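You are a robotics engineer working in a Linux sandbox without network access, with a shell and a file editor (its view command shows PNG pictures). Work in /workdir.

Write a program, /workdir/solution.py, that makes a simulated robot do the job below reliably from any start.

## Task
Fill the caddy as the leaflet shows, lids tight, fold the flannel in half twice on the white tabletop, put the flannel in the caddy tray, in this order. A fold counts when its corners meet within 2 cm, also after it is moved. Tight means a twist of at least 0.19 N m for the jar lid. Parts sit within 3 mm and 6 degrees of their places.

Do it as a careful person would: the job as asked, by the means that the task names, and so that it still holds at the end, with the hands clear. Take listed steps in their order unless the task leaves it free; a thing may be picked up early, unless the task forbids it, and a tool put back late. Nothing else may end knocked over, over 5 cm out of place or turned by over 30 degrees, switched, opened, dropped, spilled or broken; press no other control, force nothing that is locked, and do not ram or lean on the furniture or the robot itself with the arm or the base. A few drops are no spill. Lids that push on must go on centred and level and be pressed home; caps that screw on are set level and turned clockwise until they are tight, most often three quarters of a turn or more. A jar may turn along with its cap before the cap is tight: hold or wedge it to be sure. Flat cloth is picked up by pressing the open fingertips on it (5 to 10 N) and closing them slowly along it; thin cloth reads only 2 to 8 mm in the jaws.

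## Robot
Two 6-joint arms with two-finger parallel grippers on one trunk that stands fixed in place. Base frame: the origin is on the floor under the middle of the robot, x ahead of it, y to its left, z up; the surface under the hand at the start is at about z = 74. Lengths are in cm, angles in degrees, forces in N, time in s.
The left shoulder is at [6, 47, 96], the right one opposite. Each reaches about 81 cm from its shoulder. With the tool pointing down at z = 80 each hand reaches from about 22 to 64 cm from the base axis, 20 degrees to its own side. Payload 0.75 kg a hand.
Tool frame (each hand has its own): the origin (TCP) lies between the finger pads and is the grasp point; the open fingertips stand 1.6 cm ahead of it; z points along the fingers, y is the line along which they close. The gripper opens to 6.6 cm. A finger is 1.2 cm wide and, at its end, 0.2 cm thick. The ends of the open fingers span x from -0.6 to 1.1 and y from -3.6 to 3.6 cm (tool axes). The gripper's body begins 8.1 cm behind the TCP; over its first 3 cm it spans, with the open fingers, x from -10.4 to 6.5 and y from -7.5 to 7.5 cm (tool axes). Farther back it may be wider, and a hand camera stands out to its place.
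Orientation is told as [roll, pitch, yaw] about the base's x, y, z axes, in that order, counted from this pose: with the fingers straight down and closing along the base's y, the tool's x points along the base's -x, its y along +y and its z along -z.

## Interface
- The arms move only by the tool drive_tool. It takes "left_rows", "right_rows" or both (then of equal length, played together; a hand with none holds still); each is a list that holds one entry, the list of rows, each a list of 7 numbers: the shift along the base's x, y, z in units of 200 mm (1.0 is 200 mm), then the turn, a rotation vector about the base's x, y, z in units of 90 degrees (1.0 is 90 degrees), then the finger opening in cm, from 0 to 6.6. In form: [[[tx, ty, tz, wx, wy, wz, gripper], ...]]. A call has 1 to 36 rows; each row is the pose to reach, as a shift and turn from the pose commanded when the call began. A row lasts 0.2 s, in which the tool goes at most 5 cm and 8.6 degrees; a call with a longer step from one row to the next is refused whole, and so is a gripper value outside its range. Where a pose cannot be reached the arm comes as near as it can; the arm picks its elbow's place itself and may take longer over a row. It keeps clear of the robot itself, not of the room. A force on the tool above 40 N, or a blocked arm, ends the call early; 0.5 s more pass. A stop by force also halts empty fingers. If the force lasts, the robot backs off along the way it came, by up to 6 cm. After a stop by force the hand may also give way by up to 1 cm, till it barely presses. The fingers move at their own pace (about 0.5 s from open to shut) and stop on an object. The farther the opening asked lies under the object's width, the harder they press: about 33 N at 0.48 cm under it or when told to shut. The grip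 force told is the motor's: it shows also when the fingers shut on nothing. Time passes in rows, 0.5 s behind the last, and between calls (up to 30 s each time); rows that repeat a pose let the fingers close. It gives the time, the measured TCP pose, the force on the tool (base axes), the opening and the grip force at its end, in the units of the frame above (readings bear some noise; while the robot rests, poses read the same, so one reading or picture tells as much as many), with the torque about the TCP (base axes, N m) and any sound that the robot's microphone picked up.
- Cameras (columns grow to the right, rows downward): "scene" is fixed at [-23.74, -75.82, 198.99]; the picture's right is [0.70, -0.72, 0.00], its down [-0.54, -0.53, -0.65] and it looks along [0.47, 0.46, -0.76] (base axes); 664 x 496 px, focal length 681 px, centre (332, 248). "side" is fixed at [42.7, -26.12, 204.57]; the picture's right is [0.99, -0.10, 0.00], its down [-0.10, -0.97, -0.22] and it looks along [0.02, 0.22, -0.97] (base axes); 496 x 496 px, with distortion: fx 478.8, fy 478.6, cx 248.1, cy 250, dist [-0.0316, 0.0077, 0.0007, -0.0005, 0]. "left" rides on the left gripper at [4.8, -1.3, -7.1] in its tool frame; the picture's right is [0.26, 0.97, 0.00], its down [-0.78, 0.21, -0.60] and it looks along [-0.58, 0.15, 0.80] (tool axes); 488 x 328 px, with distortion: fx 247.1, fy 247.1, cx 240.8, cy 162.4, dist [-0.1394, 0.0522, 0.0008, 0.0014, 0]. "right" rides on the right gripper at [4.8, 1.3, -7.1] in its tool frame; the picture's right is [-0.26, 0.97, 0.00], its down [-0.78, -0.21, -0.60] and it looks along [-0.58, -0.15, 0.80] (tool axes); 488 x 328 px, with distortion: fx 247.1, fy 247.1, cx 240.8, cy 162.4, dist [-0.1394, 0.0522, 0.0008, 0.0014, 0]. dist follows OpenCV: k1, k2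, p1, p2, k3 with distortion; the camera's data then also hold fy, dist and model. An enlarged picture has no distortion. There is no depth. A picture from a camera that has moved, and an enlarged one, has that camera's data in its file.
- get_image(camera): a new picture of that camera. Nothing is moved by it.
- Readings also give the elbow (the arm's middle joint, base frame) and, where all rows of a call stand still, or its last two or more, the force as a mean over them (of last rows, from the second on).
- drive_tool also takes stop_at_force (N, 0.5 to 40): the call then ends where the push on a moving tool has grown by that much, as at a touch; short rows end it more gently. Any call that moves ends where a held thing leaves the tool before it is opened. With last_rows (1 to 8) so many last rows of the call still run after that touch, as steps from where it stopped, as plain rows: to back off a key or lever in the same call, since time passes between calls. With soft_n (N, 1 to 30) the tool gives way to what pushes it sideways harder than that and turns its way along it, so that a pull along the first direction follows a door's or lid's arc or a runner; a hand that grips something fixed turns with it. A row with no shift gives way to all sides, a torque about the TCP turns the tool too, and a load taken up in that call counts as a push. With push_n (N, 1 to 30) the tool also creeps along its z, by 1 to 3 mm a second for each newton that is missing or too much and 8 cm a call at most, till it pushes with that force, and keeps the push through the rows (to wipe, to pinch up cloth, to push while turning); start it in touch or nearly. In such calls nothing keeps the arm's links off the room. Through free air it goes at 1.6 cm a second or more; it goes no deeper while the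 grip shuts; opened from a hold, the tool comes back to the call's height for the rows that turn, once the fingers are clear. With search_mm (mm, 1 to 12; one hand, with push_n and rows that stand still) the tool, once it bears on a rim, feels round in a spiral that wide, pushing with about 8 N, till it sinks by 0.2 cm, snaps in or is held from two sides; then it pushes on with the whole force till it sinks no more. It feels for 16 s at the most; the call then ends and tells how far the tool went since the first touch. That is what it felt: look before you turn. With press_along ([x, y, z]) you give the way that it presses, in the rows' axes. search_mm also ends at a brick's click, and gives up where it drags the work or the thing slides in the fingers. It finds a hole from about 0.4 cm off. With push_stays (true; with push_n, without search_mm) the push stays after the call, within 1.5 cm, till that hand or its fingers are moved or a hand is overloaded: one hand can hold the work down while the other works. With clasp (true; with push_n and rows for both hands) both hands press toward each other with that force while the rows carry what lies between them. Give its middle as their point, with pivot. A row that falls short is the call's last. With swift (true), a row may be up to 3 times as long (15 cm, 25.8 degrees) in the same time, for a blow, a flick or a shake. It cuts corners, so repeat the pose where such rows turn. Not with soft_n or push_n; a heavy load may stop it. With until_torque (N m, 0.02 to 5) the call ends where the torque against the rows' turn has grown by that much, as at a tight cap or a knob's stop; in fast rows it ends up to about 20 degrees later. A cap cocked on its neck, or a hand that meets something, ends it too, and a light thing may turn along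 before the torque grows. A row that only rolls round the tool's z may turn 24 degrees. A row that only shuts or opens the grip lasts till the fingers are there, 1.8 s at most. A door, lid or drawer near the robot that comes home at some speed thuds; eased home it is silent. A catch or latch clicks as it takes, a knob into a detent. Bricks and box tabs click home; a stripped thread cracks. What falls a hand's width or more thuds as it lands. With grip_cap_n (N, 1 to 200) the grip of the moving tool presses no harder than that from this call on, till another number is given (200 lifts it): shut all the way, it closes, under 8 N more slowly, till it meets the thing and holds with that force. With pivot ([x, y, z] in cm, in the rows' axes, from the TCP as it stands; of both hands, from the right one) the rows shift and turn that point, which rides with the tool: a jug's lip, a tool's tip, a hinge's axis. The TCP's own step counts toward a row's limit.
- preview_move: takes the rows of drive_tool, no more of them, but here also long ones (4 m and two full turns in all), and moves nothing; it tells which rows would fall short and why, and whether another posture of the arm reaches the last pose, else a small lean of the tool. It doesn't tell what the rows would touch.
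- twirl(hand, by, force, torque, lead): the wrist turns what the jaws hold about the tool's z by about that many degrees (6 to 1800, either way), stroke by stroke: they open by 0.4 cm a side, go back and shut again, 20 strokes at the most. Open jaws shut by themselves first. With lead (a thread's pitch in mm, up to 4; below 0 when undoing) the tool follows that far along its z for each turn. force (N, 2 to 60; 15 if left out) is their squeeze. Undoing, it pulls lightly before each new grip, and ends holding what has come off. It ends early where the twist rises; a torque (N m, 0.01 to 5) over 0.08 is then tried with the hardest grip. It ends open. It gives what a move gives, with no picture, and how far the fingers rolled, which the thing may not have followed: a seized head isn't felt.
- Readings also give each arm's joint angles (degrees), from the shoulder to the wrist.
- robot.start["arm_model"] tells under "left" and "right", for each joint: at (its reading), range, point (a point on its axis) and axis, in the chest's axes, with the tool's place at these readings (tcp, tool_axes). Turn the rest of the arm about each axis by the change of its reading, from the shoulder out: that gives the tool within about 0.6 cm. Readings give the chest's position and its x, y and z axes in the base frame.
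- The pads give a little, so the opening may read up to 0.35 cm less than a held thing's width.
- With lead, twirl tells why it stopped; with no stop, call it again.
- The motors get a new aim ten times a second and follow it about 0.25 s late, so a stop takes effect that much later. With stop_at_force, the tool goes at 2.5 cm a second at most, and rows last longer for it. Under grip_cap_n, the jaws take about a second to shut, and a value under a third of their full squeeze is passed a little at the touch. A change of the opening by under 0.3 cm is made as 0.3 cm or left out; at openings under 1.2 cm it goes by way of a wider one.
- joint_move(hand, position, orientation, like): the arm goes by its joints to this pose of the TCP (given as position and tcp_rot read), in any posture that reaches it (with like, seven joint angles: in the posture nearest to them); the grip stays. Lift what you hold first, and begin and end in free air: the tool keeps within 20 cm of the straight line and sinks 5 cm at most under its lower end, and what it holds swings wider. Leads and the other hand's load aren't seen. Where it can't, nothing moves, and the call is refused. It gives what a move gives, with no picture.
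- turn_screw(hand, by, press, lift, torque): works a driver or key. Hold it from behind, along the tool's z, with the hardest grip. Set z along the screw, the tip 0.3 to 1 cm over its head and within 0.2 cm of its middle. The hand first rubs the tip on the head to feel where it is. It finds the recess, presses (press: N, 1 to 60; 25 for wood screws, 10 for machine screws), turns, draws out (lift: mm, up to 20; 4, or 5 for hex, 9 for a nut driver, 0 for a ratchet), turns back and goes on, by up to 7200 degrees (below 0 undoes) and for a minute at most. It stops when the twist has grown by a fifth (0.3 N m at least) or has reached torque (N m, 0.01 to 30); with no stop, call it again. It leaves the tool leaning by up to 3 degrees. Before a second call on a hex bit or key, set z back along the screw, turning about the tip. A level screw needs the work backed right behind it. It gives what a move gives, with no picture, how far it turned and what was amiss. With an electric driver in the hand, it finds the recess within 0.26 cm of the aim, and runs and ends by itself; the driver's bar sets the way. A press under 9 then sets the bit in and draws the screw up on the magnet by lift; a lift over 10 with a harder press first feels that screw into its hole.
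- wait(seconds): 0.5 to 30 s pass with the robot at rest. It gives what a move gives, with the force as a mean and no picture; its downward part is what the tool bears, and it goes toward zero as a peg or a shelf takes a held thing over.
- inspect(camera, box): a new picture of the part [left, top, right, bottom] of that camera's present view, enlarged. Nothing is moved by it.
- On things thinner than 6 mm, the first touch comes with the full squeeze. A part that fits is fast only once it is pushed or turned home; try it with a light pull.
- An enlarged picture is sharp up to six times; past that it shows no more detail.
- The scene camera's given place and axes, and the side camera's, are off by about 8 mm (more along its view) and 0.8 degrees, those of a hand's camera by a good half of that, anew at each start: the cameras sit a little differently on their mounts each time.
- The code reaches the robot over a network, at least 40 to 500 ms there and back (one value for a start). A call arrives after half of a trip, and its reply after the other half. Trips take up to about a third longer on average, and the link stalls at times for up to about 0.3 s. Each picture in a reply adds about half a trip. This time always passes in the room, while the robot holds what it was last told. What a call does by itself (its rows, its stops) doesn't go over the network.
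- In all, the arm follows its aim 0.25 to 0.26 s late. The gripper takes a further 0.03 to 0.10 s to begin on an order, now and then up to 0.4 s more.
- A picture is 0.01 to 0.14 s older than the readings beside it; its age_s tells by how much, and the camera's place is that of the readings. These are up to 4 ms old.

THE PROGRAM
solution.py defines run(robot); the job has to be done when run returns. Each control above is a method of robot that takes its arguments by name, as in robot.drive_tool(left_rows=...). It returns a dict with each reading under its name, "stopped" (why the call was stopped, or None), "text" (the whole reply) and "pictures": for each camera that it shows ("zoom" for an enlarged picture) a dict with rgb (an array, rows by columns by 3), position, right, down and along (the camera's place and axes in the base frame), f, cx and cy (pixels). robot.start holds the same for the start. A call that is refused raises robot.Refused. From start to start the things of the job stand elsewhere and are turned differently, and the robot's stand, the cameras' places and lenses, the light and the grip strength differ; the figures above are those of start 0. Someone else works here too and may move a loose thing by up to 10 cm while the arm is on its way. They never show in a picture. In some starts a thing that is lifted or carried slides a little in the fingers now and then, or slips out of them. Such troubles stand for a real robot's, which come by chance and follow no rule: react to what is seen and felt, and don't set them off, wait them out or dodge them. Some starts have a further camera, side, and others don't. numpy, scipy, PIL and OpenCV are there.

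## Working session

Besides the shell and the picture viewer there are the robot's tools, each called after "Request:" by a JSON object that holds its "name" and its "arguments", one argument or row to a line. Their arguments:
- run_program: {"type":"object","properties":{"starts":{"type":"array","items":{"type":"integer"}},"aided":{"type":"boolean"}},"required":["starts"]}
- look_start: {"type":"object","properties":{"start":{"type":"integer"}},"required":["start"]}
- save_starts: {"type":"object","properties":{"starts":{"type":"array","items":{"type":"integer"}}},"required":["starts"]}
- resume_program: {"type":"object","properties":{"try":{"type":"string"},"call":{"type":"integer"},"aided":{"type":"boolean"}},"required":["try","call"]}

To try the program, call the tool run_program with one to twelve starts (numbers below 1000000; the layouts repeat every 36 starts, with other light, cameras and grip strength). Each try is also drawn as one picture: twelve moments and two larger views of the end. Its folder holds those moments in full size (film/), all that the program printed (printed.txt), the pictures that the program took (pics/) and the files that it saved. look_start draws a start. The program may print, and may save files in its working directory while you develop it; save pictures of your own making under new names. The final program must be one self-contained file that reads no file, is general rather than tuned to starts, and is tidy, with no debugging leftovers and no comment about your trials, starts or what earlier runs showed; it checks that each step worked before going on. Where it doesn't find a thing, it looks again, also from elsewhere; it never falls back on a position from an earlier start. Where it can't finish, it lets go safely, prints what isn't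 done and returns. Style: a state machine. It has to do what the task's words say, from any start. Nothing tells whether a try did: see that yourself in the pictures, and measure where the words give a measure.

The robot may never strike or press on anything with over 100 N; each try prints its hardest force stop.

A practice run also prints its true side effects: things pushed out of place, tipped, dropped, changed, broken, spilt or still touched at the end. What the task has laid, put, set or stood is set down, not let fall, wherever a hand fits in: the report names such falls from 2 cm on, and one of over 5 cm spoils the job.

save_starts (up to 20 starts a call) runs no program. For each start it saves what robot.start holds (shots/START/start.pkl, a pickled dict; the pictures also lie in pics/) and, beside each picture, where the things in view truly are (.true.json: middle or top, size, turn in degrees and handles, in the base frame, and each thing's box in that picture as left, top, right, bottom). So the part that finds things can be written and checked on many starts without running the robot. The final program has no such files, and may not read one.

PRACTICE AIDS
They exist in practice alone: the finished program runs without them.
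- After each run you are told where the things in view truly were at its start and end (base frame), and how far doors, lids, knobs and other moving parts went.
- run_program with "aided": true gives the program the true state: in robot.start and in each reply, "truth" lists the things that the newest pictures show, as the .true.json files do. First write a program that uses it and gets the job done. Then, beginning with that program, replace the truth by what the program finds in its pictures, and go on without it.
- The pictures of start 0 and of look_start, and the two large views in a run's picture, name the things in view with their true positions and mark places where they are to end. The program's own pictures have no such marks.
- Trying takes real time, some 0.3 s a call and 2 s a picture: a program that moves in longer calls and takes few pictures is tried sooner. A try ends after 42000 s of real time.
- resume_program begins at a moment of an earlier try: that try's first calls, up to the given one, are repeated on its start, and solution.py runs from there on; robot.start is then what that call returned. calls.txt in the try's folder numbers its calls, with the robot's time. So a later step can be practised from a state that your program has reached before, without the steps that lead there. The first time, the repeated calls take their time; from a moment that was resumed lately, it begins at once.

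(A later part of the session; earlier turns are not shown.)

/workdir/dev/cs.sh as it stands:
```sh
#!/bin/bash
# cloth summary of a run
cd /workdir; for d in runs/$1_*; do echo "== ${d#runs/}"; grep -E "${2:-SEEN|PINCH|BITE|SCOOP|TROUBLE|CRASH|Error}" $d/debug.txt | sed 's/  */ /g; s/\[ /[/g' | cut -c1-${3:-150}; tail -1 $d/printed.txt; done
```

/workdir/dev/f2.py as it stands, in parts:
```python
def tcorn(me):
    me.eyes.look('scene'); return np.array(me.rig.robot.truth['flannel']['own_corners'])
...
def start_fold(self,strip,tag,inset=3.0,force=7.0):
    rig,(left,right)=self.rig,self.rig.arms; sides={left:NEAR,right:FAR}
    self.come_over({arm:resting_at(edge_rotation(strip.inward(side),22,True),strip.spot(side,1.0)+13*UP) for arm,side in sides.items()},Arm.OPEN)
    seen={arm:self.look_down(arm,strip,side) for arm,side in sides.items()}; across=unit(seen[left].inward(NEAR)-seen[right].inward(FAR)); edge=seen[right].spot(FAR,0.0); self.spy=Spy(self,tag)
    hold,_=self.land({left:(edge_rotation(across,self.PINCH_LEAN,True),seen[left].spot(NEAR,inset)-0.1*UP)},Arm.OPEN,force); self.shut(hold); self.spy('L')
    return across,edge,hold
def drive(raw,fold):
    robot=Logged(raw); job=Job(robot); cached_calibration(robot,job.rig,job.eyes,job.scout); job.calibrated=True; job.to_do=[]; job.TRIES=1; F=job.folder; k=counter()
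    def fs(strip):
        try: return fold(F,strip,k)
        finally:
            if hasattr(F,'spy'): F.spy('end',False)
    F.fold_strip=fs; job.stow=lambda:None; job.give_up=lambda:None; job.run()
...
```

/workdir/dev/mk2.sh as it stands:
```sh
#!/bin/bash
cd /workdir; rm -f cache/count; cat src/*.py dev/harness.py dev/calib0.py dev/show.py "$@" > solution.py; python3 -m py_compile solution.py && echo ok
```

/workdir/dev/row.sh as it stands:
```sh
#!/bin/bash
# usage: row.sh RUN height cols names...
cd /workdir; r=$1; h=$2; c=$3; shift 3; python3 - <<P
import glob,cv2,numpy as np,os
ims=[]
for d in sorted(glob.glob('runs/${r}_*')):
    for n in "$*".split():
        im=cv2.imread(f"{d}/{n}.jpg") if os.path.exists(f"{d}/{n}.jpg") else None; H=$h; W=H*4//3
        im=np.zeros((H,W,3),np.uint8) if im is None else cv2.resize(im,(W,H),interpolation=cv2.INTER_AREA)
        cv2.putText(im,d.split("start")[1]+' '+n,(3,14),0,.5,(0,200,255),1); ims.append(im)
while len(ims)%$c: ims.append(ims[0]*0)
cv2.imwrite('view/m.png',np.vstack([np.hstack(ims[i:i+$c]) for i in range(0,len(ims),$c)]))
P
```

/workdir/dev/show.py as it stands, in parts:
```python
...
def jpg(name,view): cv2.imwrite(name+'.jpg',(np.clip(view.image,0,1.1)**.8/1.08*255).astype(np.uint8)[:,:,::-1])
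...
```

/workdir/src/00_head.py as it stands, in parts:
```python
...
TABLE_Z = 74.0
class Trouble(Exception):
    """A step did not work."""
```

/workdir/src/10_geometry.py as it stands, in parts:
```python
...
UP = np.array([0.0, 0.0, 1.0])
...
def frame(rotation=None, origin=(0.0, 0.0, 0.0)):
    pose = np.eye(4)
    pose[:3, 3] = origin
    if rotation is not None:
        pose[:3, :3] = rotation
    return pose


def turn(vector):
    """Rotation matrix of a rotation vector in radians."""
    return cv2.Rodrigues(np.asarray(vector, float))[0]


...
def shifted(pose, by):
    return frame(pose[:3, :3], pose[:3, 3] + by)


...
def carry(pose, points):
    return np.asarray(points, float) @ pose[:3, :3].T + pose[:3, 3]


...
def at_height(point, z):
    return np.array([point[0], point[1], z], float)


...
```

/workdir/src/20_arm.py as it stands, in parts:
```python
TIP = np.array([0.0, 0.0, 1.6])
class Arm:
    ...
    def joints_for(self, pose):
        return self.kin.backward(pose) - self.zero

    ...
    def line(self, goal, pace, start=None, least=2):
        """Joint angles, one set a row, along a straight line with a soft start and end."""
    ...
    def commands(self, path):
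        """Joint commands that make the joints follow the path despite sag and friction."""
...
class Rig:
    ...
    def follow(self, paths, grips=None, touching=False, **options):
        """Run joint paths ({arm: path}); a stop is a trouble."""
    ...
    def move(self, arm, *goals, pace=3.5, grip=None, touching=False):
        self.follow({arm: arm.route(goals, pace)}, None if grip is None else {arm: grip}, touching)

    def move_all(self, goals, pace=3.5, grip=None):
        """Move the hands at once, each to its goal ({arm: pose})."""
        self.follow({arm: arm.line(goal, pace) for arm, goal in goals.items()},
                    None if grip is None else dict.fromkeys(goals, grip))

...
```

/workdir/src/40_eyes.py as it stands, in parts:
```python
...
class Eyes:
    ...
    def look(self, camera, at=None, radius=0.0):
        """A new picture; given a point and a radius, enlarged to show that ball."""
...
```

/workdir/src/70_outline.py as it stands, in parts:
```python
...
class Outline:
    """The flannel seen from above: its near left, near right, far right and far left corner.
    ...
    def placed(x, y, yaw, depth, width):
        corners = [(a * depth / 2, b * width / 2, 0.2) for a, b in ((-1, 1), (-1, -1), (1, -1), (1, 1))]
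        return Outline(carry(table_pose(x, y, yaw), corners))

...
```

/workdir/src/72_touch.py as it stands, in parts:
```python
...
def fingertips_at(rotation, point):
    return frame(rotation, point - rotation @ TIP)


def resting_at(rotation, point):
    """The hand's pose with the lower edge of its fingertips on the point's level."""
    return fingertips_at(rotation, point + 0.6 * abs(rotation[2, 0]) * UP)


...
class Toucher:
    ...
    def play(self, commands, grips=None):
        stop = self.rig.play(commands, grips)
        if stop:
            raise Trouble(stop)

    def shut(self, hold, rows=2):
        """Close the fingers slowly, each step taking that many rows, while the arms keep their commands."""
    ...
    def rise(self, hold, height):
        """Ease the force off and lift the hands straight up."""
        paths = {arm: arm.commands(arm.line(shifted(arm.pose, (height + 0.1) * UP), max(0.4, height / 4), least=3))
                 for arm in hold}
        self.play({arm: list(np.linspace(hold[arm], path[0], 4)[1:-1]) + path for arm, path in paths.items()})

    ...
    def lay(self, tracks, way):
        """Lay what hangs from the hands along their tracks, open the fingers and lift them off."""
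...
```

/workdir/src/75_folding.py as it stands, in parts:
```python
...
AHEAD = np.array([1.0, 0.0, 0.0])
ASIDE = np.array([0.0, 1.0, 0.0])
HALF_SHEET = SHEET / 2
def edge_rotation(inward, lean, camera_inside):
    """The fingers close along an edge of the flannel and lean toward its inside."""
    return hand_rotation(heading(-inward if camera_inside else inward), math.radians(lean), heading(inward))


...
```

View /workdir/view/m.png

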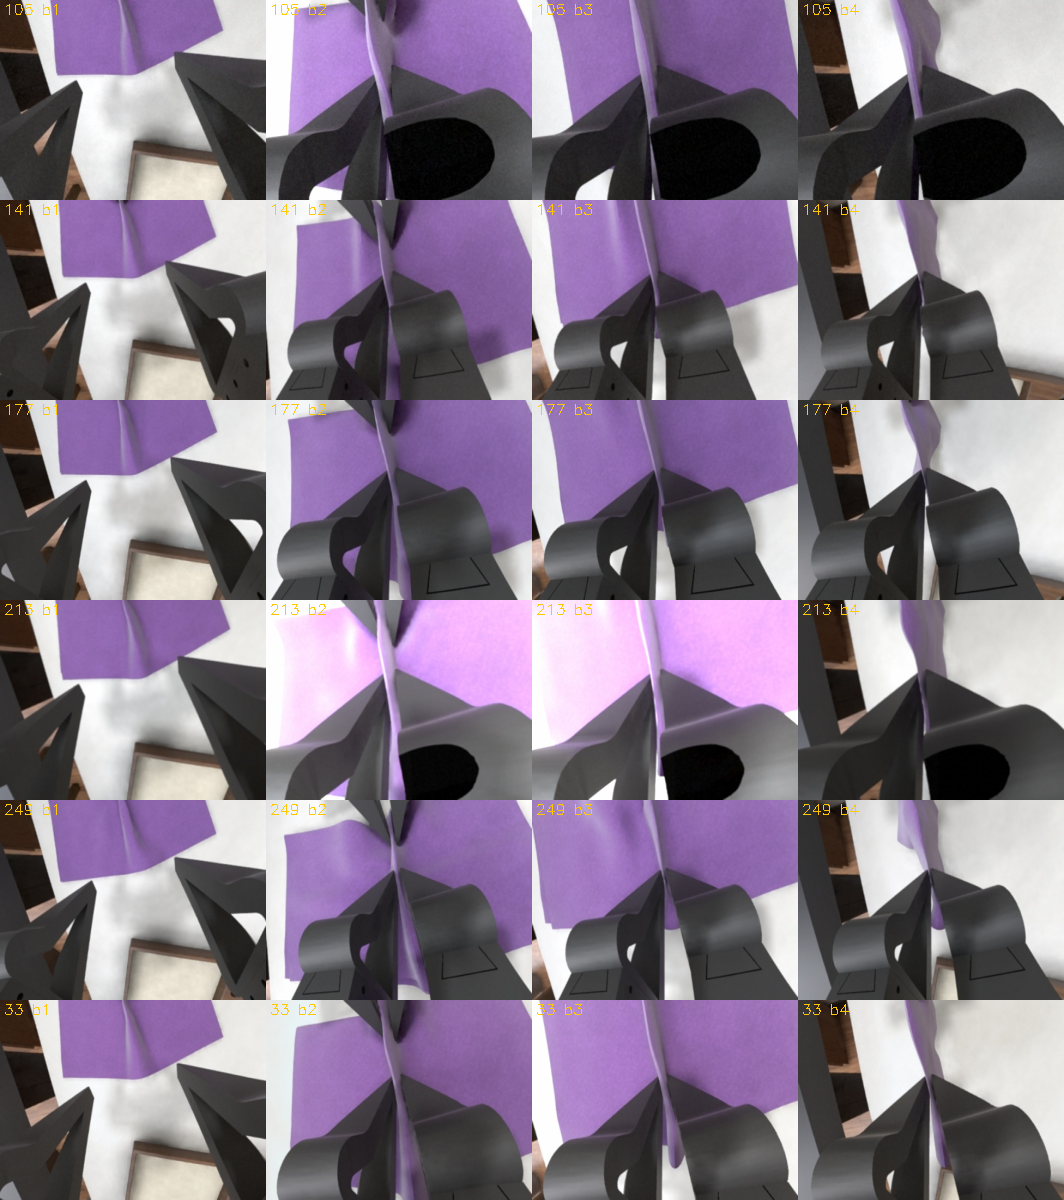

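```bash
cd /workdir
cat >> dev/f2.py <<'E'
def mis(self,name):
    s=self.spy; C=tcorn(self)[s.o]; L,R=self.rig.arms; D=(C[0]-C[1]+C[2]-C[3])/2
    s.log.append('%s %.2f/%.2f g%.1f y%.1f z%.1f'%(name,L.width,R.width,(C[0]-C[1]-C[2]+C[3])[0]/2,D[1],D[2]))
E
cat > dev/exp66.py <<'E'
def zipper(self,strip,k):
    rig,(L,R)=self.rig,self.rig.arms; cap=2.0; tilt,d0=((32,4.2),(41,3.4))[k%2]; end=(9.0,9.0,7.5,7.5)[k%4]; H=.7
    across,edge,hold=start_fold(self,strip,'end%.1f t%d'%(end,tilt),3.0,7); foot=edge+((L.tip-edge)@across)*across
    self.rise(hold,0.2); rig.move(L,fingertips_at(edge_rotation(across,tilt,True),L.tip+0.3*UP),pace=1.0)
    def at(d): return resting_at(edge_rotation(-across,np.interp(d,(d0,end),(40,28)),True),foot+d*across+H*UP)
    rig.move(R,at(d0)@frame(None,-5*UP),pace=2.0,grip=5.0); rig.move(R,at(d0),pace=.7); rig.follow({R:R.line(at(d0),1.0,least=3)}); self.shut({R:R.q+R.lag},1); mis(self,'b')
    rig.play({R:[R.q+R.lag]*4},grip_cap_n=cap)
    ds=np.linspace(d0,end,24)[1:]; stop=rig.play({R:R.commands([R.joints_for(at(d)) for d in ds])}); mis(self,'s')
    rig.play({R:[R.q+R.lag]*4},grip_cap_n=200); mis(self,'q'); P={a:a.pose for a in (L,R)}
    for h in (2,5,9,15.5): rig.move_all({a:shifted(P[a],h*UP) for a in P},1.0); mis(self,'h%d'%h)
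    self.spy('hang'); P={a:shifted(P[a],15.5*UP) for a in P}; tip=carry(P[L],TIP)
    for d in (-6,0): rig.move_all({L:fingertips_at(edge_rotation(across,tilt+d,True),tip),R:P[R]},1.0); mis(self,'L%d'%d)
    for d in (-1,0,1,0): rig.move_all({L:P[L],R:shifted(P[R],d*UP)},1.0); mis(self,'R%d'%d)
    self.spy('hang'); raise Trouble('enough')
def main(raw): drive(raw,zipper)
E
dev/mk2.sh dev/f2.py dev/exp66.py
```

```text
ok
```

Request:
{"name": "run_program", "arguments": {
  "starts": [33,105,141,177],
  "aided": true
}}

```text
start 33: the program ran to its end; ended at 179 s after 105 calls; force stops 0; side effects: flannel is still touched; picture: runs/086_start33/film.png
truly, at the start (base frame, cm): caddy middle [46.9, -31.0, 75.5], turned 70.0 degrees; soaking jar middle [32.6, 28.0, 76.8], turned -9.0 degrees; ring sieve middle [32.9, 40.0, 76.3], turned 20.0 degrees; silver wash bottle middle [48.6, 54.4, 78.5], turned 135.0 degrees; eye loupe middle [44.2, 34.2, 76.2], turned -122.0 degrees; ring brush middle [26.3, 32.2, 78.5], turned -59.0 degrees; jar lid middle [54.0, 41.6, 74.7], turned 42.0 degrees; bottle cap middle [50.0, 23.3, 75.0], turned -127.0 degrees; flannel middle [47.0, 6.3, 74.2], its own corners [[30.8, 19.1, 74.1], [33.7, -9.3, 74.3], [63.2, -6.6, 74.1], [60.5, 21.9, 74.1]], 97% lying open; white tabletop top [56.2, 7.5, 74.0], turned -90.0 degrees; caddy tray top [42.6, -29.5, 74.8], turned 70.0 degrees
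truly, at the end (base frame, cm): caddy middle [46.9, -31.0, 75.5], turned 70.0 degrees; soaking jar middle [32.6, 28.0, 76.8], turned -9.0 degrees; ring sieve middle [32.9, 40.0, 76.3], turned 20.0 degrees; silver wash bottle middle [48.6, 54.4, 78.5], turned 135.0 degrees; eye loupe middle [44.2, 34.2, 76.2], turned -122.0 degrees; ring brush middle [26.3, 32.2, 78.5], turned -59.0 degrees; jar lid middle [54.0, 41.6, 74.7], turned 42.0 degrees; bottle cap middle [50.0, 23.3, 75.0], turned -127.0 degrees; flannel middle [39.3, 0.9, 85.7], its own corners [[40.0, -5.0, 77.6], [38.9, -4.0, 77.3], [37.7, -6.9, 79.8], [41.0, -7.0, 79.7]], 7% lying open; white tabletop top [56.2, 7.5, 74.0], turned -90.0 degrees; caddy tray top [42.6, -29.5, 74.8], turned 70.0 degrees; leaflet middle [77.1, -4.9, 87.3], turned -91.0 degrees
fold_twice: enough

start 105: the program ran to its end; ended at 185 s after 107 calls; force stops 0; side effects: flannel is still touched; picture: runs/086_start105/film.png
truly, at the start (base frame, cm): caddy middle [46.9, -31.1, 75.5], turned 70.0 degrees; soaking jar middle [32.6, 27.9, 76.8], turned -9.0 degrees; ring sieve middle [32.9, 40.0, 76.3], turned 20.0 degrees; silver wash bottle middle [48.6, 54.3, 78.5], turned 135.0 degrees; eye loupe middle [44.2, 34.2, 76.2], turned -122.0 degrees; ring brush middle [26.3, 32.2, 78.5], turned -59.0 degrees; jar lid middle [54.0, 41.6, 74.7], turned 42.0 degrees; bottle cap middle [50.0, 23.3, 75.0], turned -127.0 degrees; flannel middle [47.0, 6.3, 74.2], its own corners [[30.8, 19.1, 74.1], [33.6, -9.3, 74.3], [63.2, -6.6, 74.1], [60.5, 21.9, 74.1]], 97% lying open; white tabletop top [56.2, 7.5, 74.0], turned -90.0 degrees; caddy tray top [42.6, -29.5, 74.8], turned 70.0 degrees
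truly, at the end (base frame, cm): caddy middle [46.9, -31.1, 75.5], turned 70.0 degrees; soaking jar middle [32.6, 27.9, 76.8], turned -9.0 degrees; ring sieve middle [32.9, 40.0, 76.3], turned 20.0 degrees; silver wash bottle middle [48.6, 54.3, 78.5], turned 135.0 degrees; eye loupe middle [44.2, 34.2, 76.2], turned -122.0 degrees; ring brush middle [26.3, 32.2, 78.5], turned -59.0 degrees; jar lid middle [54.0, 41.6, 74.7], turned 42.0 degrees; bottle cap middle [50.0, 23.3, 75.0], turned -127.0 degrees; flannel middle [39.2, -0.9, 87.7], its own corners [[40.0, -7.5, 80.4], [38.9, -7.3, 80.2], [38.0, -8.2, 81.2], [41.0, -8.3, 81.3]], 7% lying open; white tabletop top [56.2, 7.5, 74.0], turned -90.0 degrees; caddy tray top [42.6, -29.5, 74.8], turned 70.0 degrees; leaflet middle [77.1, -5.0, 87.3], turned -91.0 degrees
fold_twice: enough

start 141: the program ran to its end; ended at 214 s after 110 calls; force stops 0; side effects: flannel is still touched; picture: runs/086_start141/film.png
truly, at the start (base frame, cm): caddy middle [46.9, -31.1, 75.5], turned 70.0 degrees; soaking jar middle [32.6, 27.9, 76.8], turned -9.0 degrees; ring sieve middle [32.9, 40.0, 76.3], turned 20.0 degrees; silver wash bottle middle [48.6, 54.3, 78.5], turned 135.0 degrees; eye loupe middle [44.2, 34.2, 76.2], turned -122.0 degrees; ring brush middle [26.3, 32.2, 78.5], turned -59.0 degrees; jar lid middle [54.0, 41.6, 74.7], turned 42.0 degrees; bottle cap middle [50.0, 23.3, 75.0], turned -127.0 degrees; flannel middle [47.0, 6.3, 74.2], its own corners [[30.8, 19.1, 74.1], [33.6, -9.3, 74.3], [63.2, -6.6, 74.1], [60.5, 21.9, 74.1]], 97% lying open; white tabletop top [56.2, 7.5, 74.0], turned -90.0 degrees; caddy tray top [42.6, -29.5, 74.8], turned 70.0 degrees
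truly, at the end (base frame, cm): caddy middle [46.9, -31.1, 75.5], turned 70.0 degrees; soaking jar middle [32.6, 27.9, 76.8], turned -9.0 degrees; ring sieve middle [32.9, 40.0, 76.3], turned 20.0 degrees; silver wash bottle middle [48.6, 54.3, 78.5], turned 135.0 degrees; eye loupe middle [44.2, 34.2, 76.2], turned -122.0 degrees; ring brush middle [26.3, 32.2, 78.5], turned -59.0 degrees; jar lid middle [54.0, 41.6, 74.7], turned 42.0 degrees; bottle cap middle [50.0, 23.3, 75.0], turned -127.0 degrees; flannel middle [39.3, 0.8, 85.3], its own corners [[40.2, -5.5, 77.8], [39.4, -5.5, 77.7], [38.8, -6.2, 78.6], [41.2, -6.6, 78.9]], 6% lying open; white tabletop top [56.2, 7.5, 74.0], turned -90.0 degrees; caddy tray top [42.6, -29.5, 74.8], turned 70.0 degrees; leaflet middle [77.1, -5.0, 87.3], turned -91.0 degrees
fold_twice: enough

start 177: the program ran to its end; ended at 210 s after 130 calls; force stops 0; side effects: flannel is still touched; picture: runs/086_start177/film.png
truly, at the start (base frame, cm): caddy middle [46.9, -31.1, 75.5], turned 70.0 degrees; soaking jar middle [32.6, 27.9, 76.8], turned -9.0 degrees; ring sieve middle [32.9, 40.0, 76.3], turned 20.0 degrees; silver wash bottle middle [48.6, 54.3, 78.5], turned 135.0 degrees; eye loupe middle [44.2, 34.2, 76.2], turned -122.0 degrees; ring brush middle [26.3, 32.2, 78.5], turned -59.0 degrees; jar lid middle [54.0, 41.6, 74.7], turned 42.0 degrees; bottle cap middle [50.0, 23.3, 75.0], turned -127.0 degrees; flannel middle [47.0, 6.3, 74.2], its own corners [[30.8, 19.1, 74.1], [33.6, -9.3, 74.3], [63.2, -6.6, 74.1], [60.5, 21.9, 74.1]], 97% lying open; white tabletop top [56.2, 7.5, 74.0], turned -90.0 degrees; caddy tray top [42.6, -29.5, 74.8], turned 70.0 degrees
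truly, at the end (base frame, cm): caddy middle [46.9, -31.1, 75.5], turned 70.0 degrees; soaking jar middle [32.6, 27.9, 76.8], turned -9.0 degrees; ring sieve middle [32.9, 40.0, 76.3], turned 20.0 degrees; silver wash bottle middle [48.6, 54.3, 78.5], turned 135.0 degrees; eye loupe middle [44.2, 34.2, 76.2], turned -122.0 degrees; ring brush middle [26.3, 32.2, 78.5], turned -59.0 degrees; bottle cap middle [50.0, 23.3, 75.0], turned -127.0 degrees; flannel middle [38.8, 0.6, 85.3], its own corners [[39.6, -5.5, 77.6], [39.4, -5.0, 77.5], [38.6, -7.2, 79.1], [40.6, -7.4, 79.4]], 6% lying open; white tabletop top [56.2, 7.5, 74.0], turned -90.0 degrees; caddy tray top [42.6, -29.5, 74.8], turned 70.0 degrees; leaflet middle [77.1, -5.0, 87.3], turned -91.0 degrees
fold_twice: enough
```

```bash
cd /workdir && dev/cs.sh 086 'F2|CRASH' 760; dev/row.sh 086 260 3 b1 b2 b3
```

```text
== 086_start105
F2 end7.5 t32 d 0.25 | L 0.36/6.61 u[0.6 0.6 -0.6 -0.7] at 0.1 | b 0.36/0.31 g0.1 y-0.5 z0.2 | s 0.36/0.36 g0.1 y-0.5 z0.2 | q 0.36/0.31 g0.1 y-0.4 z0.2 | h2 0.36/0.31 g0.1 y-0.5 z0.2 | h5 0.36/0.31 g0.2 y-0.4 z0.1 | h9 0.36/0.31 g-0.4 y-0.9 z0.9 | h15 0.36/0.31 g-0.8 y-0.9 z1.0 | hang 0.36/0.31 z[0.4 -0.6 0.6 -0.3] y[-0.3 0.5 -0.5 0.4] | L-6 0.36/0.31 g-1.0 y-0.9 z1.0 | L0 0.36/0.31 g-1.0 y-0.8 z1.0 | R-1 0.36/0.31 g-0.8 y-1.0 z0.9 | R0 0.36/0.31 g-0.8 y-0.8 z0.9 | R1 0.36/0.31 g-0.9 y-0.9 z1.0 | R0 0.36/0.31 g-0.9 y-0.8 z1.0 | hang 0.36/0.31 z[0.4 -0.6 0.6 -0.4] y[-0.4 0.5 -0.5 0.3] | END 3.00 x[-1.5 -0.6 1.5 0.5] y[-0.4 0.5 -0.5 0.3]
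fold_twice: enough
== 086_start141
F2 end7.5 t41 d 0.25 | L 0.37/6.60 u[0.9 1.0 -0.4 -0.4] at 0.6 | b 0.40/0.40 g0.1 y-0.4 z0.2 | s 0.37/0.40 g0.1 y-0.5 z0.2 | q 0.37/0.31 g0.0 y-0.5 z0.2 | h2 0.37/0.31 g0.1 y-0.4 z0.2 | h5 0.37/0.31 g0.1 y-0.4 z0.2 | h9 0.37/0.31 g0.2 y-0.4 z0.1 | h15 0.37/0.31 g-0.7 y-1.0 z1.0 | hang 0.37/0.31 z[0.4 -0.6 0.6 -0.5] y[-0.3 0.6 -0.7 0.5] | L-6 0.37/0.31 g-0.7 y-1.0 z1.0 | L0 0.37/0.31 g-0.6 y-1.2 z1.1 | R-1 0.37/0.31 g-0.5 y-1.1 z1.0 | R0 0.37/0.31 g-0.6 y-1.1 z1.0 | R1 0.37/0.31 g-0.8 y-0.8 z1.0 | R0 0.37/0.31 g-0.8 y-0.9 z1.0 | hang 0.37/0.31 z[0.4 -0.5 0.7 -0.4] y[-0.3 0.4 -0.7 0.4] | END 2.50 x[-1.1 -0.6 1.3 0.3] y[-0.3 0.4 -0.7 0.4]
fold_twice: enough
== 086_start177
F2 end9.0 t41 d 0.15 | L 0.36/6.59 u[0.9 1.0 -0.1 -0.2] at 0.1 | b 0.38/0.29 g0.2 y-0.5 z0.1 | s 0.36/0.36 g0.3 y-0.6 z0.2 | q 0.36/0.27 g0.3 y-0.6 z0.2 | h2 0.36/0.27 g0.4 y-0.6 z0.2 | h5 0.36/0.27 g0.4 y-0.6 z0.2 | h9 0.36/0.27 g0.4 y-0.7 z0.1 | h15 0.36/0.27 g-1.1 y-1.9 z1.7 | hang 0.36/0.27 z[0.8 -0.8 1.0 -0.8] y[-0.8 1.1 -1.1 0.8] | L-6 0.36/0.27 g-1.0 y-1.7 z1.6 | L0 0.36/0.27 g-1.0 y-2.0 z1.7 | R-1 0.36/0.27 g-1.2 y-2.1 z1.6 | R0 0.36/0.27 g-1.1 y-1.9 z1.7 | R1 0.36/0.27 g-0.9 y-1.9 z1.6 | R0 0.36/0.27 g-1.0 y-2.0 z1.7 | hang 0.36/0.27 z[0.7 -0.8 1.0 -0.8] y[-0.9 1.3 -1.1 0.7] | END 3.33 x[-0.9 -0.1 1.0 0.1] y[-0.9 1.3 -1.2 0.7]
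fold_twice: enough
== 086_start33
F2 end9.0 t32 d 0.15 | L 0.56/6.57 u[0.9 0.9 -0.3 -0.3] at 0.5 | b 0.55/0.36 g1.2 y-0.9 z0.1 | s 0.55/0.41 g1.1 y-1.1 z0.1 | q 0.55/0.27 g1.0 y-1.0 z0.1 | h2 0.55/0.27 g1.2 y-1.0 z0.1 | h5 0.55/0.27 g1.1 y-1.0 z0.0 | h9 0.55/0.27 g1.1 y-1.2 z0.1 | h15 0.55/0.27 g-0.6 y-2.4 z2.3 | hang 0.55/0.27 z[1.3 -1.3 1.0 -1.0 ] y[-1.3 1.7 -1.2 0.7] | L-6 0.56/0.27 g-0.9 y-2.0 z2.2 | L0 0.55/0.27 g-0.9 y-2.5 z2.2 | R-1 0.55/0.27 g-0.8 y-2.7 z2.0 | R0 0.55/0.27 g-1.0 y-2.4 z2.2 | R1 0.56/0.27 g-1.2 y-2.0 z2.2 | R0 0.56/0.27 g-1.1 y-2.4 z2.2 | hang 0.56/0.27 z[1.2 -1.3 1.0 -1.0 ] y[-1.2 1.8 -1.2 0.6] | END 4.38 x[-1.6 -0.6 1.5 0.6] y[-1.2 1.7 -1.3 0.7]
fold_twice: enough
```

```bash
cd /workdir; for d in runs/07[4-9]_*; do if grep -q FOLD2 $d/debug.txt 2>/dev/null; then echo "== $d"; grep -A4 FOLD2 $d/debug.txt | sed 's/  */ /g; s/\[ /[/g' | cut -c1-200 | head -4; fi; done | tail -75
```

```text
== runs/074_start105
FOLD2 F3.5 off 0.14 z 0.04>0.02 f 6 z -0.18>-0.19 f 7 l0.34 r0.31 tip 0.2 0.2 u[3.2 1.4 -2.7 -2.7] 
 hang z[3. 2.6 2.8] y[-1.5 -3.1 -3.8] END -5.6/-4.7 -2.2/-3.3 -2.2/-3.9 s7.31
== runs/074_start141
FOLD2 F3.5 off 0.04 z -0.04>-0.04 f 10 z -0.13>-0.13 f 6 l0.35 r0.42 tip 0.0 -0.3 u[2.8 2.1 -3.3 -3.4] 
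 hang z[2.1 2.2 2.3] y[-2.4 -2.4 -2.7] END -2.5/-2.7 -1.4/-2.4 -1.3/-2.7 s3.69
== runs/074_start177
FOLD2 F3.5 off 0.13 z -0.03>-0.04 f 6 z -0.17>-0.21 f 7 Sl0.42 r0.40 tip 0.2 -0.1 u[4.3 4.4 -2.7 -2.8] 
 hang z[0.4 -0.1 0.1] y[-0.7 -0.3 -0.7] END -0.8/-0.5 0.2/-0.4 0.3/-0.7 s1.19
== runs/074_start213
FOLD2 F3.5 off -0.31 z 0.14>0.14 f 6 z -0.18>-0.18 f 9 SSSl0.31 r0.31 tip 0.1 -0.3 u[2.5 2.5 -1.7 -3.3] 
 hang z[0.1 -2.5 0.1] y[-0.5 3.9 -0. ] END -0.3/-0.4 3.2/3.0 0.8/-0.2 s4.88
== runs/074_start249
FOLD2 F3.5 off -0.21 z -0.29>-0.32 f 10 z -0.10>-0.11 f 8 l0.36 r0.36 tip -0.3 -0.5 u[2.9 2.9 -2.5 -3. ] 
 hang z[0.2 -0.3 0.9] y[-0.2 0.8 -0.6] END -0.3/-0.3 0.5/0.6 0.2/-0.6 s1.24
== runs/074_start33
FOLD2 F3.5 off -0.22 z -0.06>-0.08 f 8 z -0.14>-0.14 f 7 Sl0.35 r0.41 tip -0.0 -0.2 u[2.7 2.6 -1.4 -2.8] 
 hang z[0. -2.6 -0.1] y[-0.4 4.2 0.4] END -0.2/-0.3 2.8/4.0 1.2/0.3 s5.24
== runs/075_start105
FOLD2 lift (1.3, 5.5) tilt 22 reach 3.3 zt 0.9 off 0.28 
 w0.36/6.61 tip 0.1 -0.1 u[1.4 1.5 -1.5 -1.5] y[4.1 4.2 3.4 3.6] 
 w0.36/0.39 tip 0.1 0.2 u[4.3 4.7 -3.6 -3.5] y[2.5 2.4 2.7 3. ] 
 hang z[0.5 0.1 0.4] y[-0.5 -0. 0.1] along 7.8 up 0.6 END -0.9/-0.4 -0.0/-0.2 -0.2/-0.5 s0.99
== runs/075_start141
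FOLD2 lift (0.6, 3.5) tilt 12 reach 3.0 zt 0.7 off 0.19 
 w0.44/6.60 tip 0.1 -0.2 u[1. 1. -1. -0.9] y[3. 3. 2.6 2.8] 
 w0.44/0.88 tip 0.2 0.1 u[2.7 1.2 -3.5 -3.9] y[1.5 2.9 0.5 0.7] 
 hang z[5.8 1.9 7.7] y[-8.3 -3.1 -9.1] along 7.7 up 1.7 END 0.9/-11.0 5.0/-2.9 1.6/-11.4 s11.51
== runs/075_start177
FOLD2 lift (1.3, 5.5) tilt 22 reach 3.3 zt 0.9 off 0.23 
 w0.42/6.59 tip -0.0 -0.2 u[1.1 1.4 -1.2 -1.2] y[4.5 4.4 3.9 4.2] 
 w0.42/0.34 tip 0.0 0.1 u[3.5 3.6 -2.8 -2.7] y[3.3 3.3 3.2 3.6] 
 hang z[0.7 0.2 0.6] y[-1. -0.2 -0. ] along 8.0 up 0.6 END -0.7/-0.4 0.1/-0.2 -0.0/-0.4 s0.88
== runs/075_start213
FOLD2 lift (0.6, 3.5) tilt 12 reach 3.0 zt 0.7 off 0.42 
 w0.34/6.58 tip 0.6 0.0 u[1.9 2.1 -0.7 -0.7] y[3.6 3.7 2.9 3.2] 
 w0.34/0.38 tip 0.7 0.2 u[3.7 3.9 -2.9 -3.1] y[2.9 2.7 1.7 1.9] 
 hang z[0.7 0.3 0.6] y[-0.6 -0.4 -0.3] along 8.2 up 0.3 END -0.9/-0.7 0.2/-0.5 0.2/-0.6 s1.17
== runs/075_start249
FOLD2 lift (0, 7.5) tilt 0 reach 3.3 zt 1.8 off 0.27 
 w0.39/6.60 tip 0.5 -0.4 u[4.7 4.8 -4. -4. ] y[4.4 4.2 3.4 3.8] 
 w0.39/0.39 tip 0.6 -0.4 u[7.6 7.7 -7.7 -7.6] y[2.8 2.6 2.1 2.5] 
 hang z[0.6 -0.8 -0.3] y[-0.3 0.7 0.9] along 10.2 up -2.3 END -1.2/-0.6 1.0/0.3 0.7/0.4 s2.40
== runs/075_start33
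FOLD2 lift (0, 7.5) tilt 0 reach 3.3 zt 1.8 off 0.28 
 w0.35/6.59 tip 0.1 -0.2 u[4.1 4.2 -3.9 -3.8] y[3.2 3.2 2.8 3. ] 
 w0.35/0.36 tip 0.3 -0.2 u[7.5 7.5 -7.5 -7.7] y[1.8 1.7 1.2 1.3] 
 hang z[0.9 0. 0.4] y[-0.6 -0.4 -0.4] along 9.9 up -1.3 END -1.2/-0.3 0.4/-0.2 0.6/-0.3 s1.82
```

```bash
cd /workdir && ls runs/075_start33 | head -30; dev/pm.sh 330 3 075_start33/s0.png 075_start33/g0.png 075_start33/g1.png 075_start249/s0.png 075_start249/g0.png 075_start249/g1.png 075_start105/s0.png 075_start105/g0.png 075_start105/g1.png; cat dev/pm.sh; sed -n 1,28p dev/cl18.py | cut -c1-260
```

```text
calls.txt
debug.txt
film
film.png
g0.jpg
g1.jpg
log.pkl
pics
printed.txt
s0.jpg
s1.jpg
solution.py
t4.jpg
#!/bin/bash
# usage: pm.sh height cols file...   (files relative to runs/)
cd /workdir; h=$1; c=$2; shift 2; python3 - <<P
import glob,cv2,numpy as np
ims=[]
for n in "$*".split():
    for f in sorted(glob.glob('runs/'+n)):
        im=cv2.imread(f); H=$h; W=H*7//5; s=min(H/im.shape[0],W/im.shape[1]); im=cv2.resize(im,None,fx=s,fy=s,interpolation=cv2.INTER_AREA); o=np.zeros((H,W,3),np.uint8); o[:im.shape[0],:im.shape[1]]=im[:H,:W]
        cv2.putText(o,f.split('start')[1].replace('pics/','')[:-4],(3,14),0,.5,(0,200,255),1); ims.append(o)
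while len(ims)%$c: ims.append(ims[0]*0)
cv2.imwrite('view/m.png',np.vstack([np.hstack(ims[i:i+$c]) for i in range(0,len(ims),$c)]))
P
def shut2(rig,hold,to,rows=2):
    for k in range(4):
        seq={a:np.append(np.repeat(np.arange(min(a.grip,a.width+.1)-.33,to[a]+.2,-.33),rows),[to[a]]*3) for a in hold}; n=max(map(len,seq.values()))
        if not rig.play({a:[hold[a]]*n for a in hold},seq): break
def wide_ridge(robot,rig,eyes,C,c1,shift,ws,w=6.6,F=7,sl=3.0,sr=2.8,lean=22,h=.4):
    L,A=rig.left,rig.right; spec,fw,T=aim2(robot,rig,eyes,C,w,sl,sr,lean,0); lf=np.cross(UP,fw); log=['c1 %.1f shift %.2f ws %.1f off %.2f'%(c1,shift,ws,(T[2]+T[3]-T[0]-T[1])@fw/2)]
    def note(i):
        v=eyes.look('right',spec[A][1]-1.5*lf+1.2*UP,5); save('s%d'%i,v); D=tc(robot,eyes)-T
        log.append('\n  w%.2f/%.2f tip %.1f %.1f u%s y%s'%(L.width,A.width,*[(tip(k)-T.mean(0))@fw for k in spec],(D@fw)[[2,1,0,3]].round(1),(D@lf)[[2,1,0,3]].round(1)))
    if c1:
        hold,a=land(rig,spec,w,F,73.9); shut2(rig,hold,{k:w-c1 for k in a}); rise(rig,{A:hold[A]},1.0); rig.play({A:[A.q+A.lag]*3},{A:w})
    else:
        both(rig,{A:tip_pose(spec[A][0],spec[A][1]+5*UP)}); hold,a=land(rig,{L:spec[L]},w,F,73.9); shut2(rig,hold,{L:0})
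    note(0); hr,ar=land(rig,{A:(spec[A][0],spec[A][1]+shift*fw)},w,F,73.9); hold[A]=hr[A]; a[A]=ar[A]-shift*fw
    shut2(rig,hold,{L:0,A:ws}); note(1); rise(rig,{A:hold[A]},h); note(2)
    path=A.commands(A.line(shifted(A.pose,((a[A]-tip(A))@fw)*fw),.1,least=6)); seq=np.linspace(ws,1.0,len(path)); rig.play({A:path},{A:seq}); shut2(rig,{A:path[-1]},{A:0},1); note(3)
    return finish2(robot,rig,eyes,spec,a,w-.5,log)
def strip_twisted(robot,rig,eyes,scout,hs=(.3,.3),ls=(0,0),iron=False,y=1.5):
    L,A=rig.left,rig.right; RS,zs,half,hang=fold1_hang(robot,rig,eyes,scout); paths={}; d=-X; end=(31.5,1)
    for k,s,h,l in ((L,1,hs[0],ls[0]),(A,-1,hs[1],ls[1])):
        K=np.array([(hang+7,hang+.5,10),(hang+5.5,hang-1.5,8),(hang-1,hang-3,3),(6,5.5,0),(1.5,.3,0),(0,.3,0)]); K=resample(K); u=np.clip(1-(K[:,0]-1.5)/8,0,1); K[:,1]+=u*(h-.3); K[:,2]+=u*l
        paths[k]=[tip_at(turn(np.cross(-d,UP)*rad(l))@RS[k],np.array([end[0],end[1]+s*half,zs[k]+.35+z])-r*d) for r,z,l in K]
    rig.follow({k:k.route([shifted(paths[k][0],3*UP)],1.5) for k in paths}); rig.follow({k:k.route([paths[k][0]],1.5)+[k.joints_for(p) for p in paths[k]] for k in paths})
    expect([[31.5+13.5,1+s*14.8,74] for s in (1,-1,-1,1)]); log=['h',hs,'l',ls]; ws=[1,2,3,4,4,4]; rig.play({k:k.commands([k.joints_for(shifted(paths[k][-1],x*(.25*UP+.3*d))) for x in ws]) for k in paths},{k:ws for k in paths})
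    both(rig,{k:tip_at(RS[k],tip(k)+7*UP) for k in paths},1.5); log.append(gap2(truec(robot,eyes)))
    if iron:
        C=truec(robot,eyes); u=unit(at_height(C[0]-C[1],0)); e=C[1]+1.6*u-14.3*np.cross(u,UP); hold,a=land(rig,{A:(hand_rotation(heading(u)),e)},0,5,73.9); rise(rig,hold,7); log+=['iron',gap2(truec(robot,eyes))]; save('g1',eyes.look('scene',np.array([32,-12,74
    dbg('GAP1',*log); return turn_strip(robot,rig,eyes,y)Traceback (most recent call last):
  File "<stdin>", line 8, in <module>
    return _nx.concatenate(arrs, 0, dtype=dtype, casting=casting)
           ~~~~~~~~~~~~~~~^^^^^^^^^^^^^^^^^^^^^^^^^^^^^^^^^^^^^^^
ValueError: need at least one array to concatenate
```

```bash
cd /workdir && dev/pm.sh 280 3 075_start33/s0.jpg 075_start33/g0.jpg 075_start33/g1.jpg 075_start249/s0.jpg 075_start249/g0.jpg 075_start249/g1.jpg 075_start105/s0.jpg 075_start105/g0.jpg 075_start105/g1.jpg
```

```text
(no output)
```

View /workdir/view/m.png

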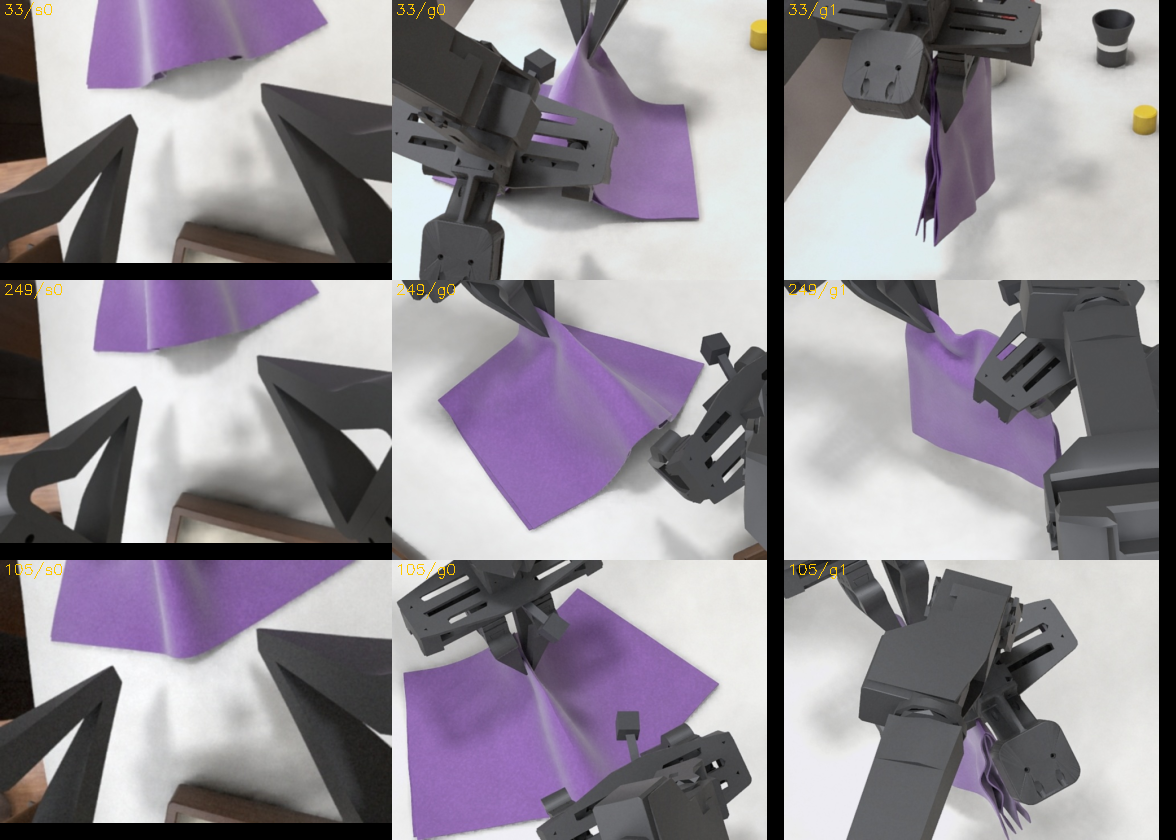

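```bash
cd /workdir && cat >> dev/f2.py <<'E'
def lay_track2(rotation,end,way,knots,counts):
    steps=np.concatenate([k+np.arange(n)/n for k,n in enumerate(counts)]+[[len(counts)]])
    return [fingertips_at(turn(np.cross(-way,UP)*math.radians(lean))@rotation,end-before*way+height*UP) for before,height,lean in zip(*(np.interp(steps,np.arange(len(knots)),c) for c in np.array(knots,float).T))]
def lay_pair(self,leans,apart,up,y,lam=20):
    L,R=self.rig.arms; T={}
    for a,s,u in ((L,1,0),(R,-1,up)):
        h=12+u; K=[(h+8,h+1,lam),(h+5.5,h-1,lam),(h-2,h-3,lam),(4+u/2,5.5+u/2,lam*.3),(1,.5,0),(0,.5,0)]
        T[a]=lay_track2(edge_rotation(-s*ASIDE,leans[a],True),np.array([30-u,y+s*apart/2,TABLE_Z+.25]),-AHEAD,K,(3,7,6,5,1))
    self.lay(T,-AHEAD); return Outline.placed(34.2,y-1,0,HALF_SHEET,HALF_SHEET)
E
cat > dev/exp67.py <<'E'
def tent(self,strip,k):
    rig,(L,R)=self.rig,self.rig.arms; H,tilt,zR,reach,lr=((7.5,0,4.5,8.0,30),(9.5,10,5.0,7.5,36),(7.5,12,3.0,7.5,36))[k%3]
    across,edge,hold=start_fold(self,strip,'H%.1f t%d z%.1f'%(H,tilt,zR),3.0,7); foot=edge+((L.tip-edge)@across)*across; p=at_height(L.tip,TABLE_Z); ll=28-tilt
    self.rise(hold,.5); rig.move(L,fingertips_at(edge_rotation(across,ll,True),p+H*UP),pace=.8); self.spy('T',False)
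    goal=fingertips_at(edge_rotation(-across,lr,True),foot+reach*across+zR*UP)
    rig.move(R,goal@frame(None,-6*UP),pace=1.5); jpg('c1',self.eyes.look('right')); rig.move(R,goal,pace=.7); rig.follow({R:R.line(goal,1.0,least=3)}); jpg('c2',self.eyes.look('right')); self.shut({R:R.q+R.lag},1); self.spy('b',False); jpg('c3',self.eyes.look('right'))
    rig.move_all({a:shifted(a.pose,(17.5-H)*UP) for a in (L,R)},1.2)
    def plane(v): return v@across,v[2]
    c=tcorn(self).mean(0); uc,zc=plane(c-L.tip); uR,zR=plane(R.tip-L.tip); s=math.atan2(-zc,uc)-math.pi/4
    along,up=uR*math.cos(s)-zR*math.sin(s),uR*math.sin(s)+zR*math.cos(s); sd=math.degrees(s)
    self.spy.log.append('corner %.1f %.1f r%.1f slope %.0f along %.1f up %.1f'%(uc,zc,math.hypot(uc,zc),sd,along,up))
    leans={L:min((ll+sd+28)/2,36),R:max(lr-sd,10)}; mid=at_height((L.tip+R.tip)/2,TABLE_Z+16)
    rig.move_all({a:fingertips_at(edge_rotation(g*across,leans[a],True),mid-g*along/2*across+u*UP) for a,g,u in ((L,1,0),(R,-1,up))},1.2)
    self.spy('hang',False); self.spy.log.append('c %.1f %.1f'%plane(tcorn(self).mean(0)-L.tip)); jpg('c4',self.eyes.look('scene',mid-5*UP,12))
    return lay_pair(self,leans,along+.1,up,mid[1]+1.5)
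def main(raw): drive(raw,tent)
E
dev/mk2.sh dev/f2.py dev/exp67.py; grep -n "def look" -A12 src/40_eyes.py | head -30
```

```text
ok
37:    def look(self, camera, at=None, radius=0.0):
38-        """A new picture; given a point and a radius, enlarged to show that ball."""
39-        box = None if at is None else self.box(camera, at, radius)
40-        if box:
41-            picture = self.rig.robot.inspect(camera=camera, box=box)["pictures"]["zoom"]
42-        else:
43-            picture = self.rig.robot.get_image(camera=camera)["pictures"][camera]
44-        arm = self.arms.get(camera)
45-        if arm:
46-            arm.q = arm.kin.backward(given_pose(picture) @ inverse(arm.given_mount))
47-        view = View(picture, self.camera_pose(camera), self.white[camera])
48-        if arm:
49-            for finger in finger_points(arm.width):
```

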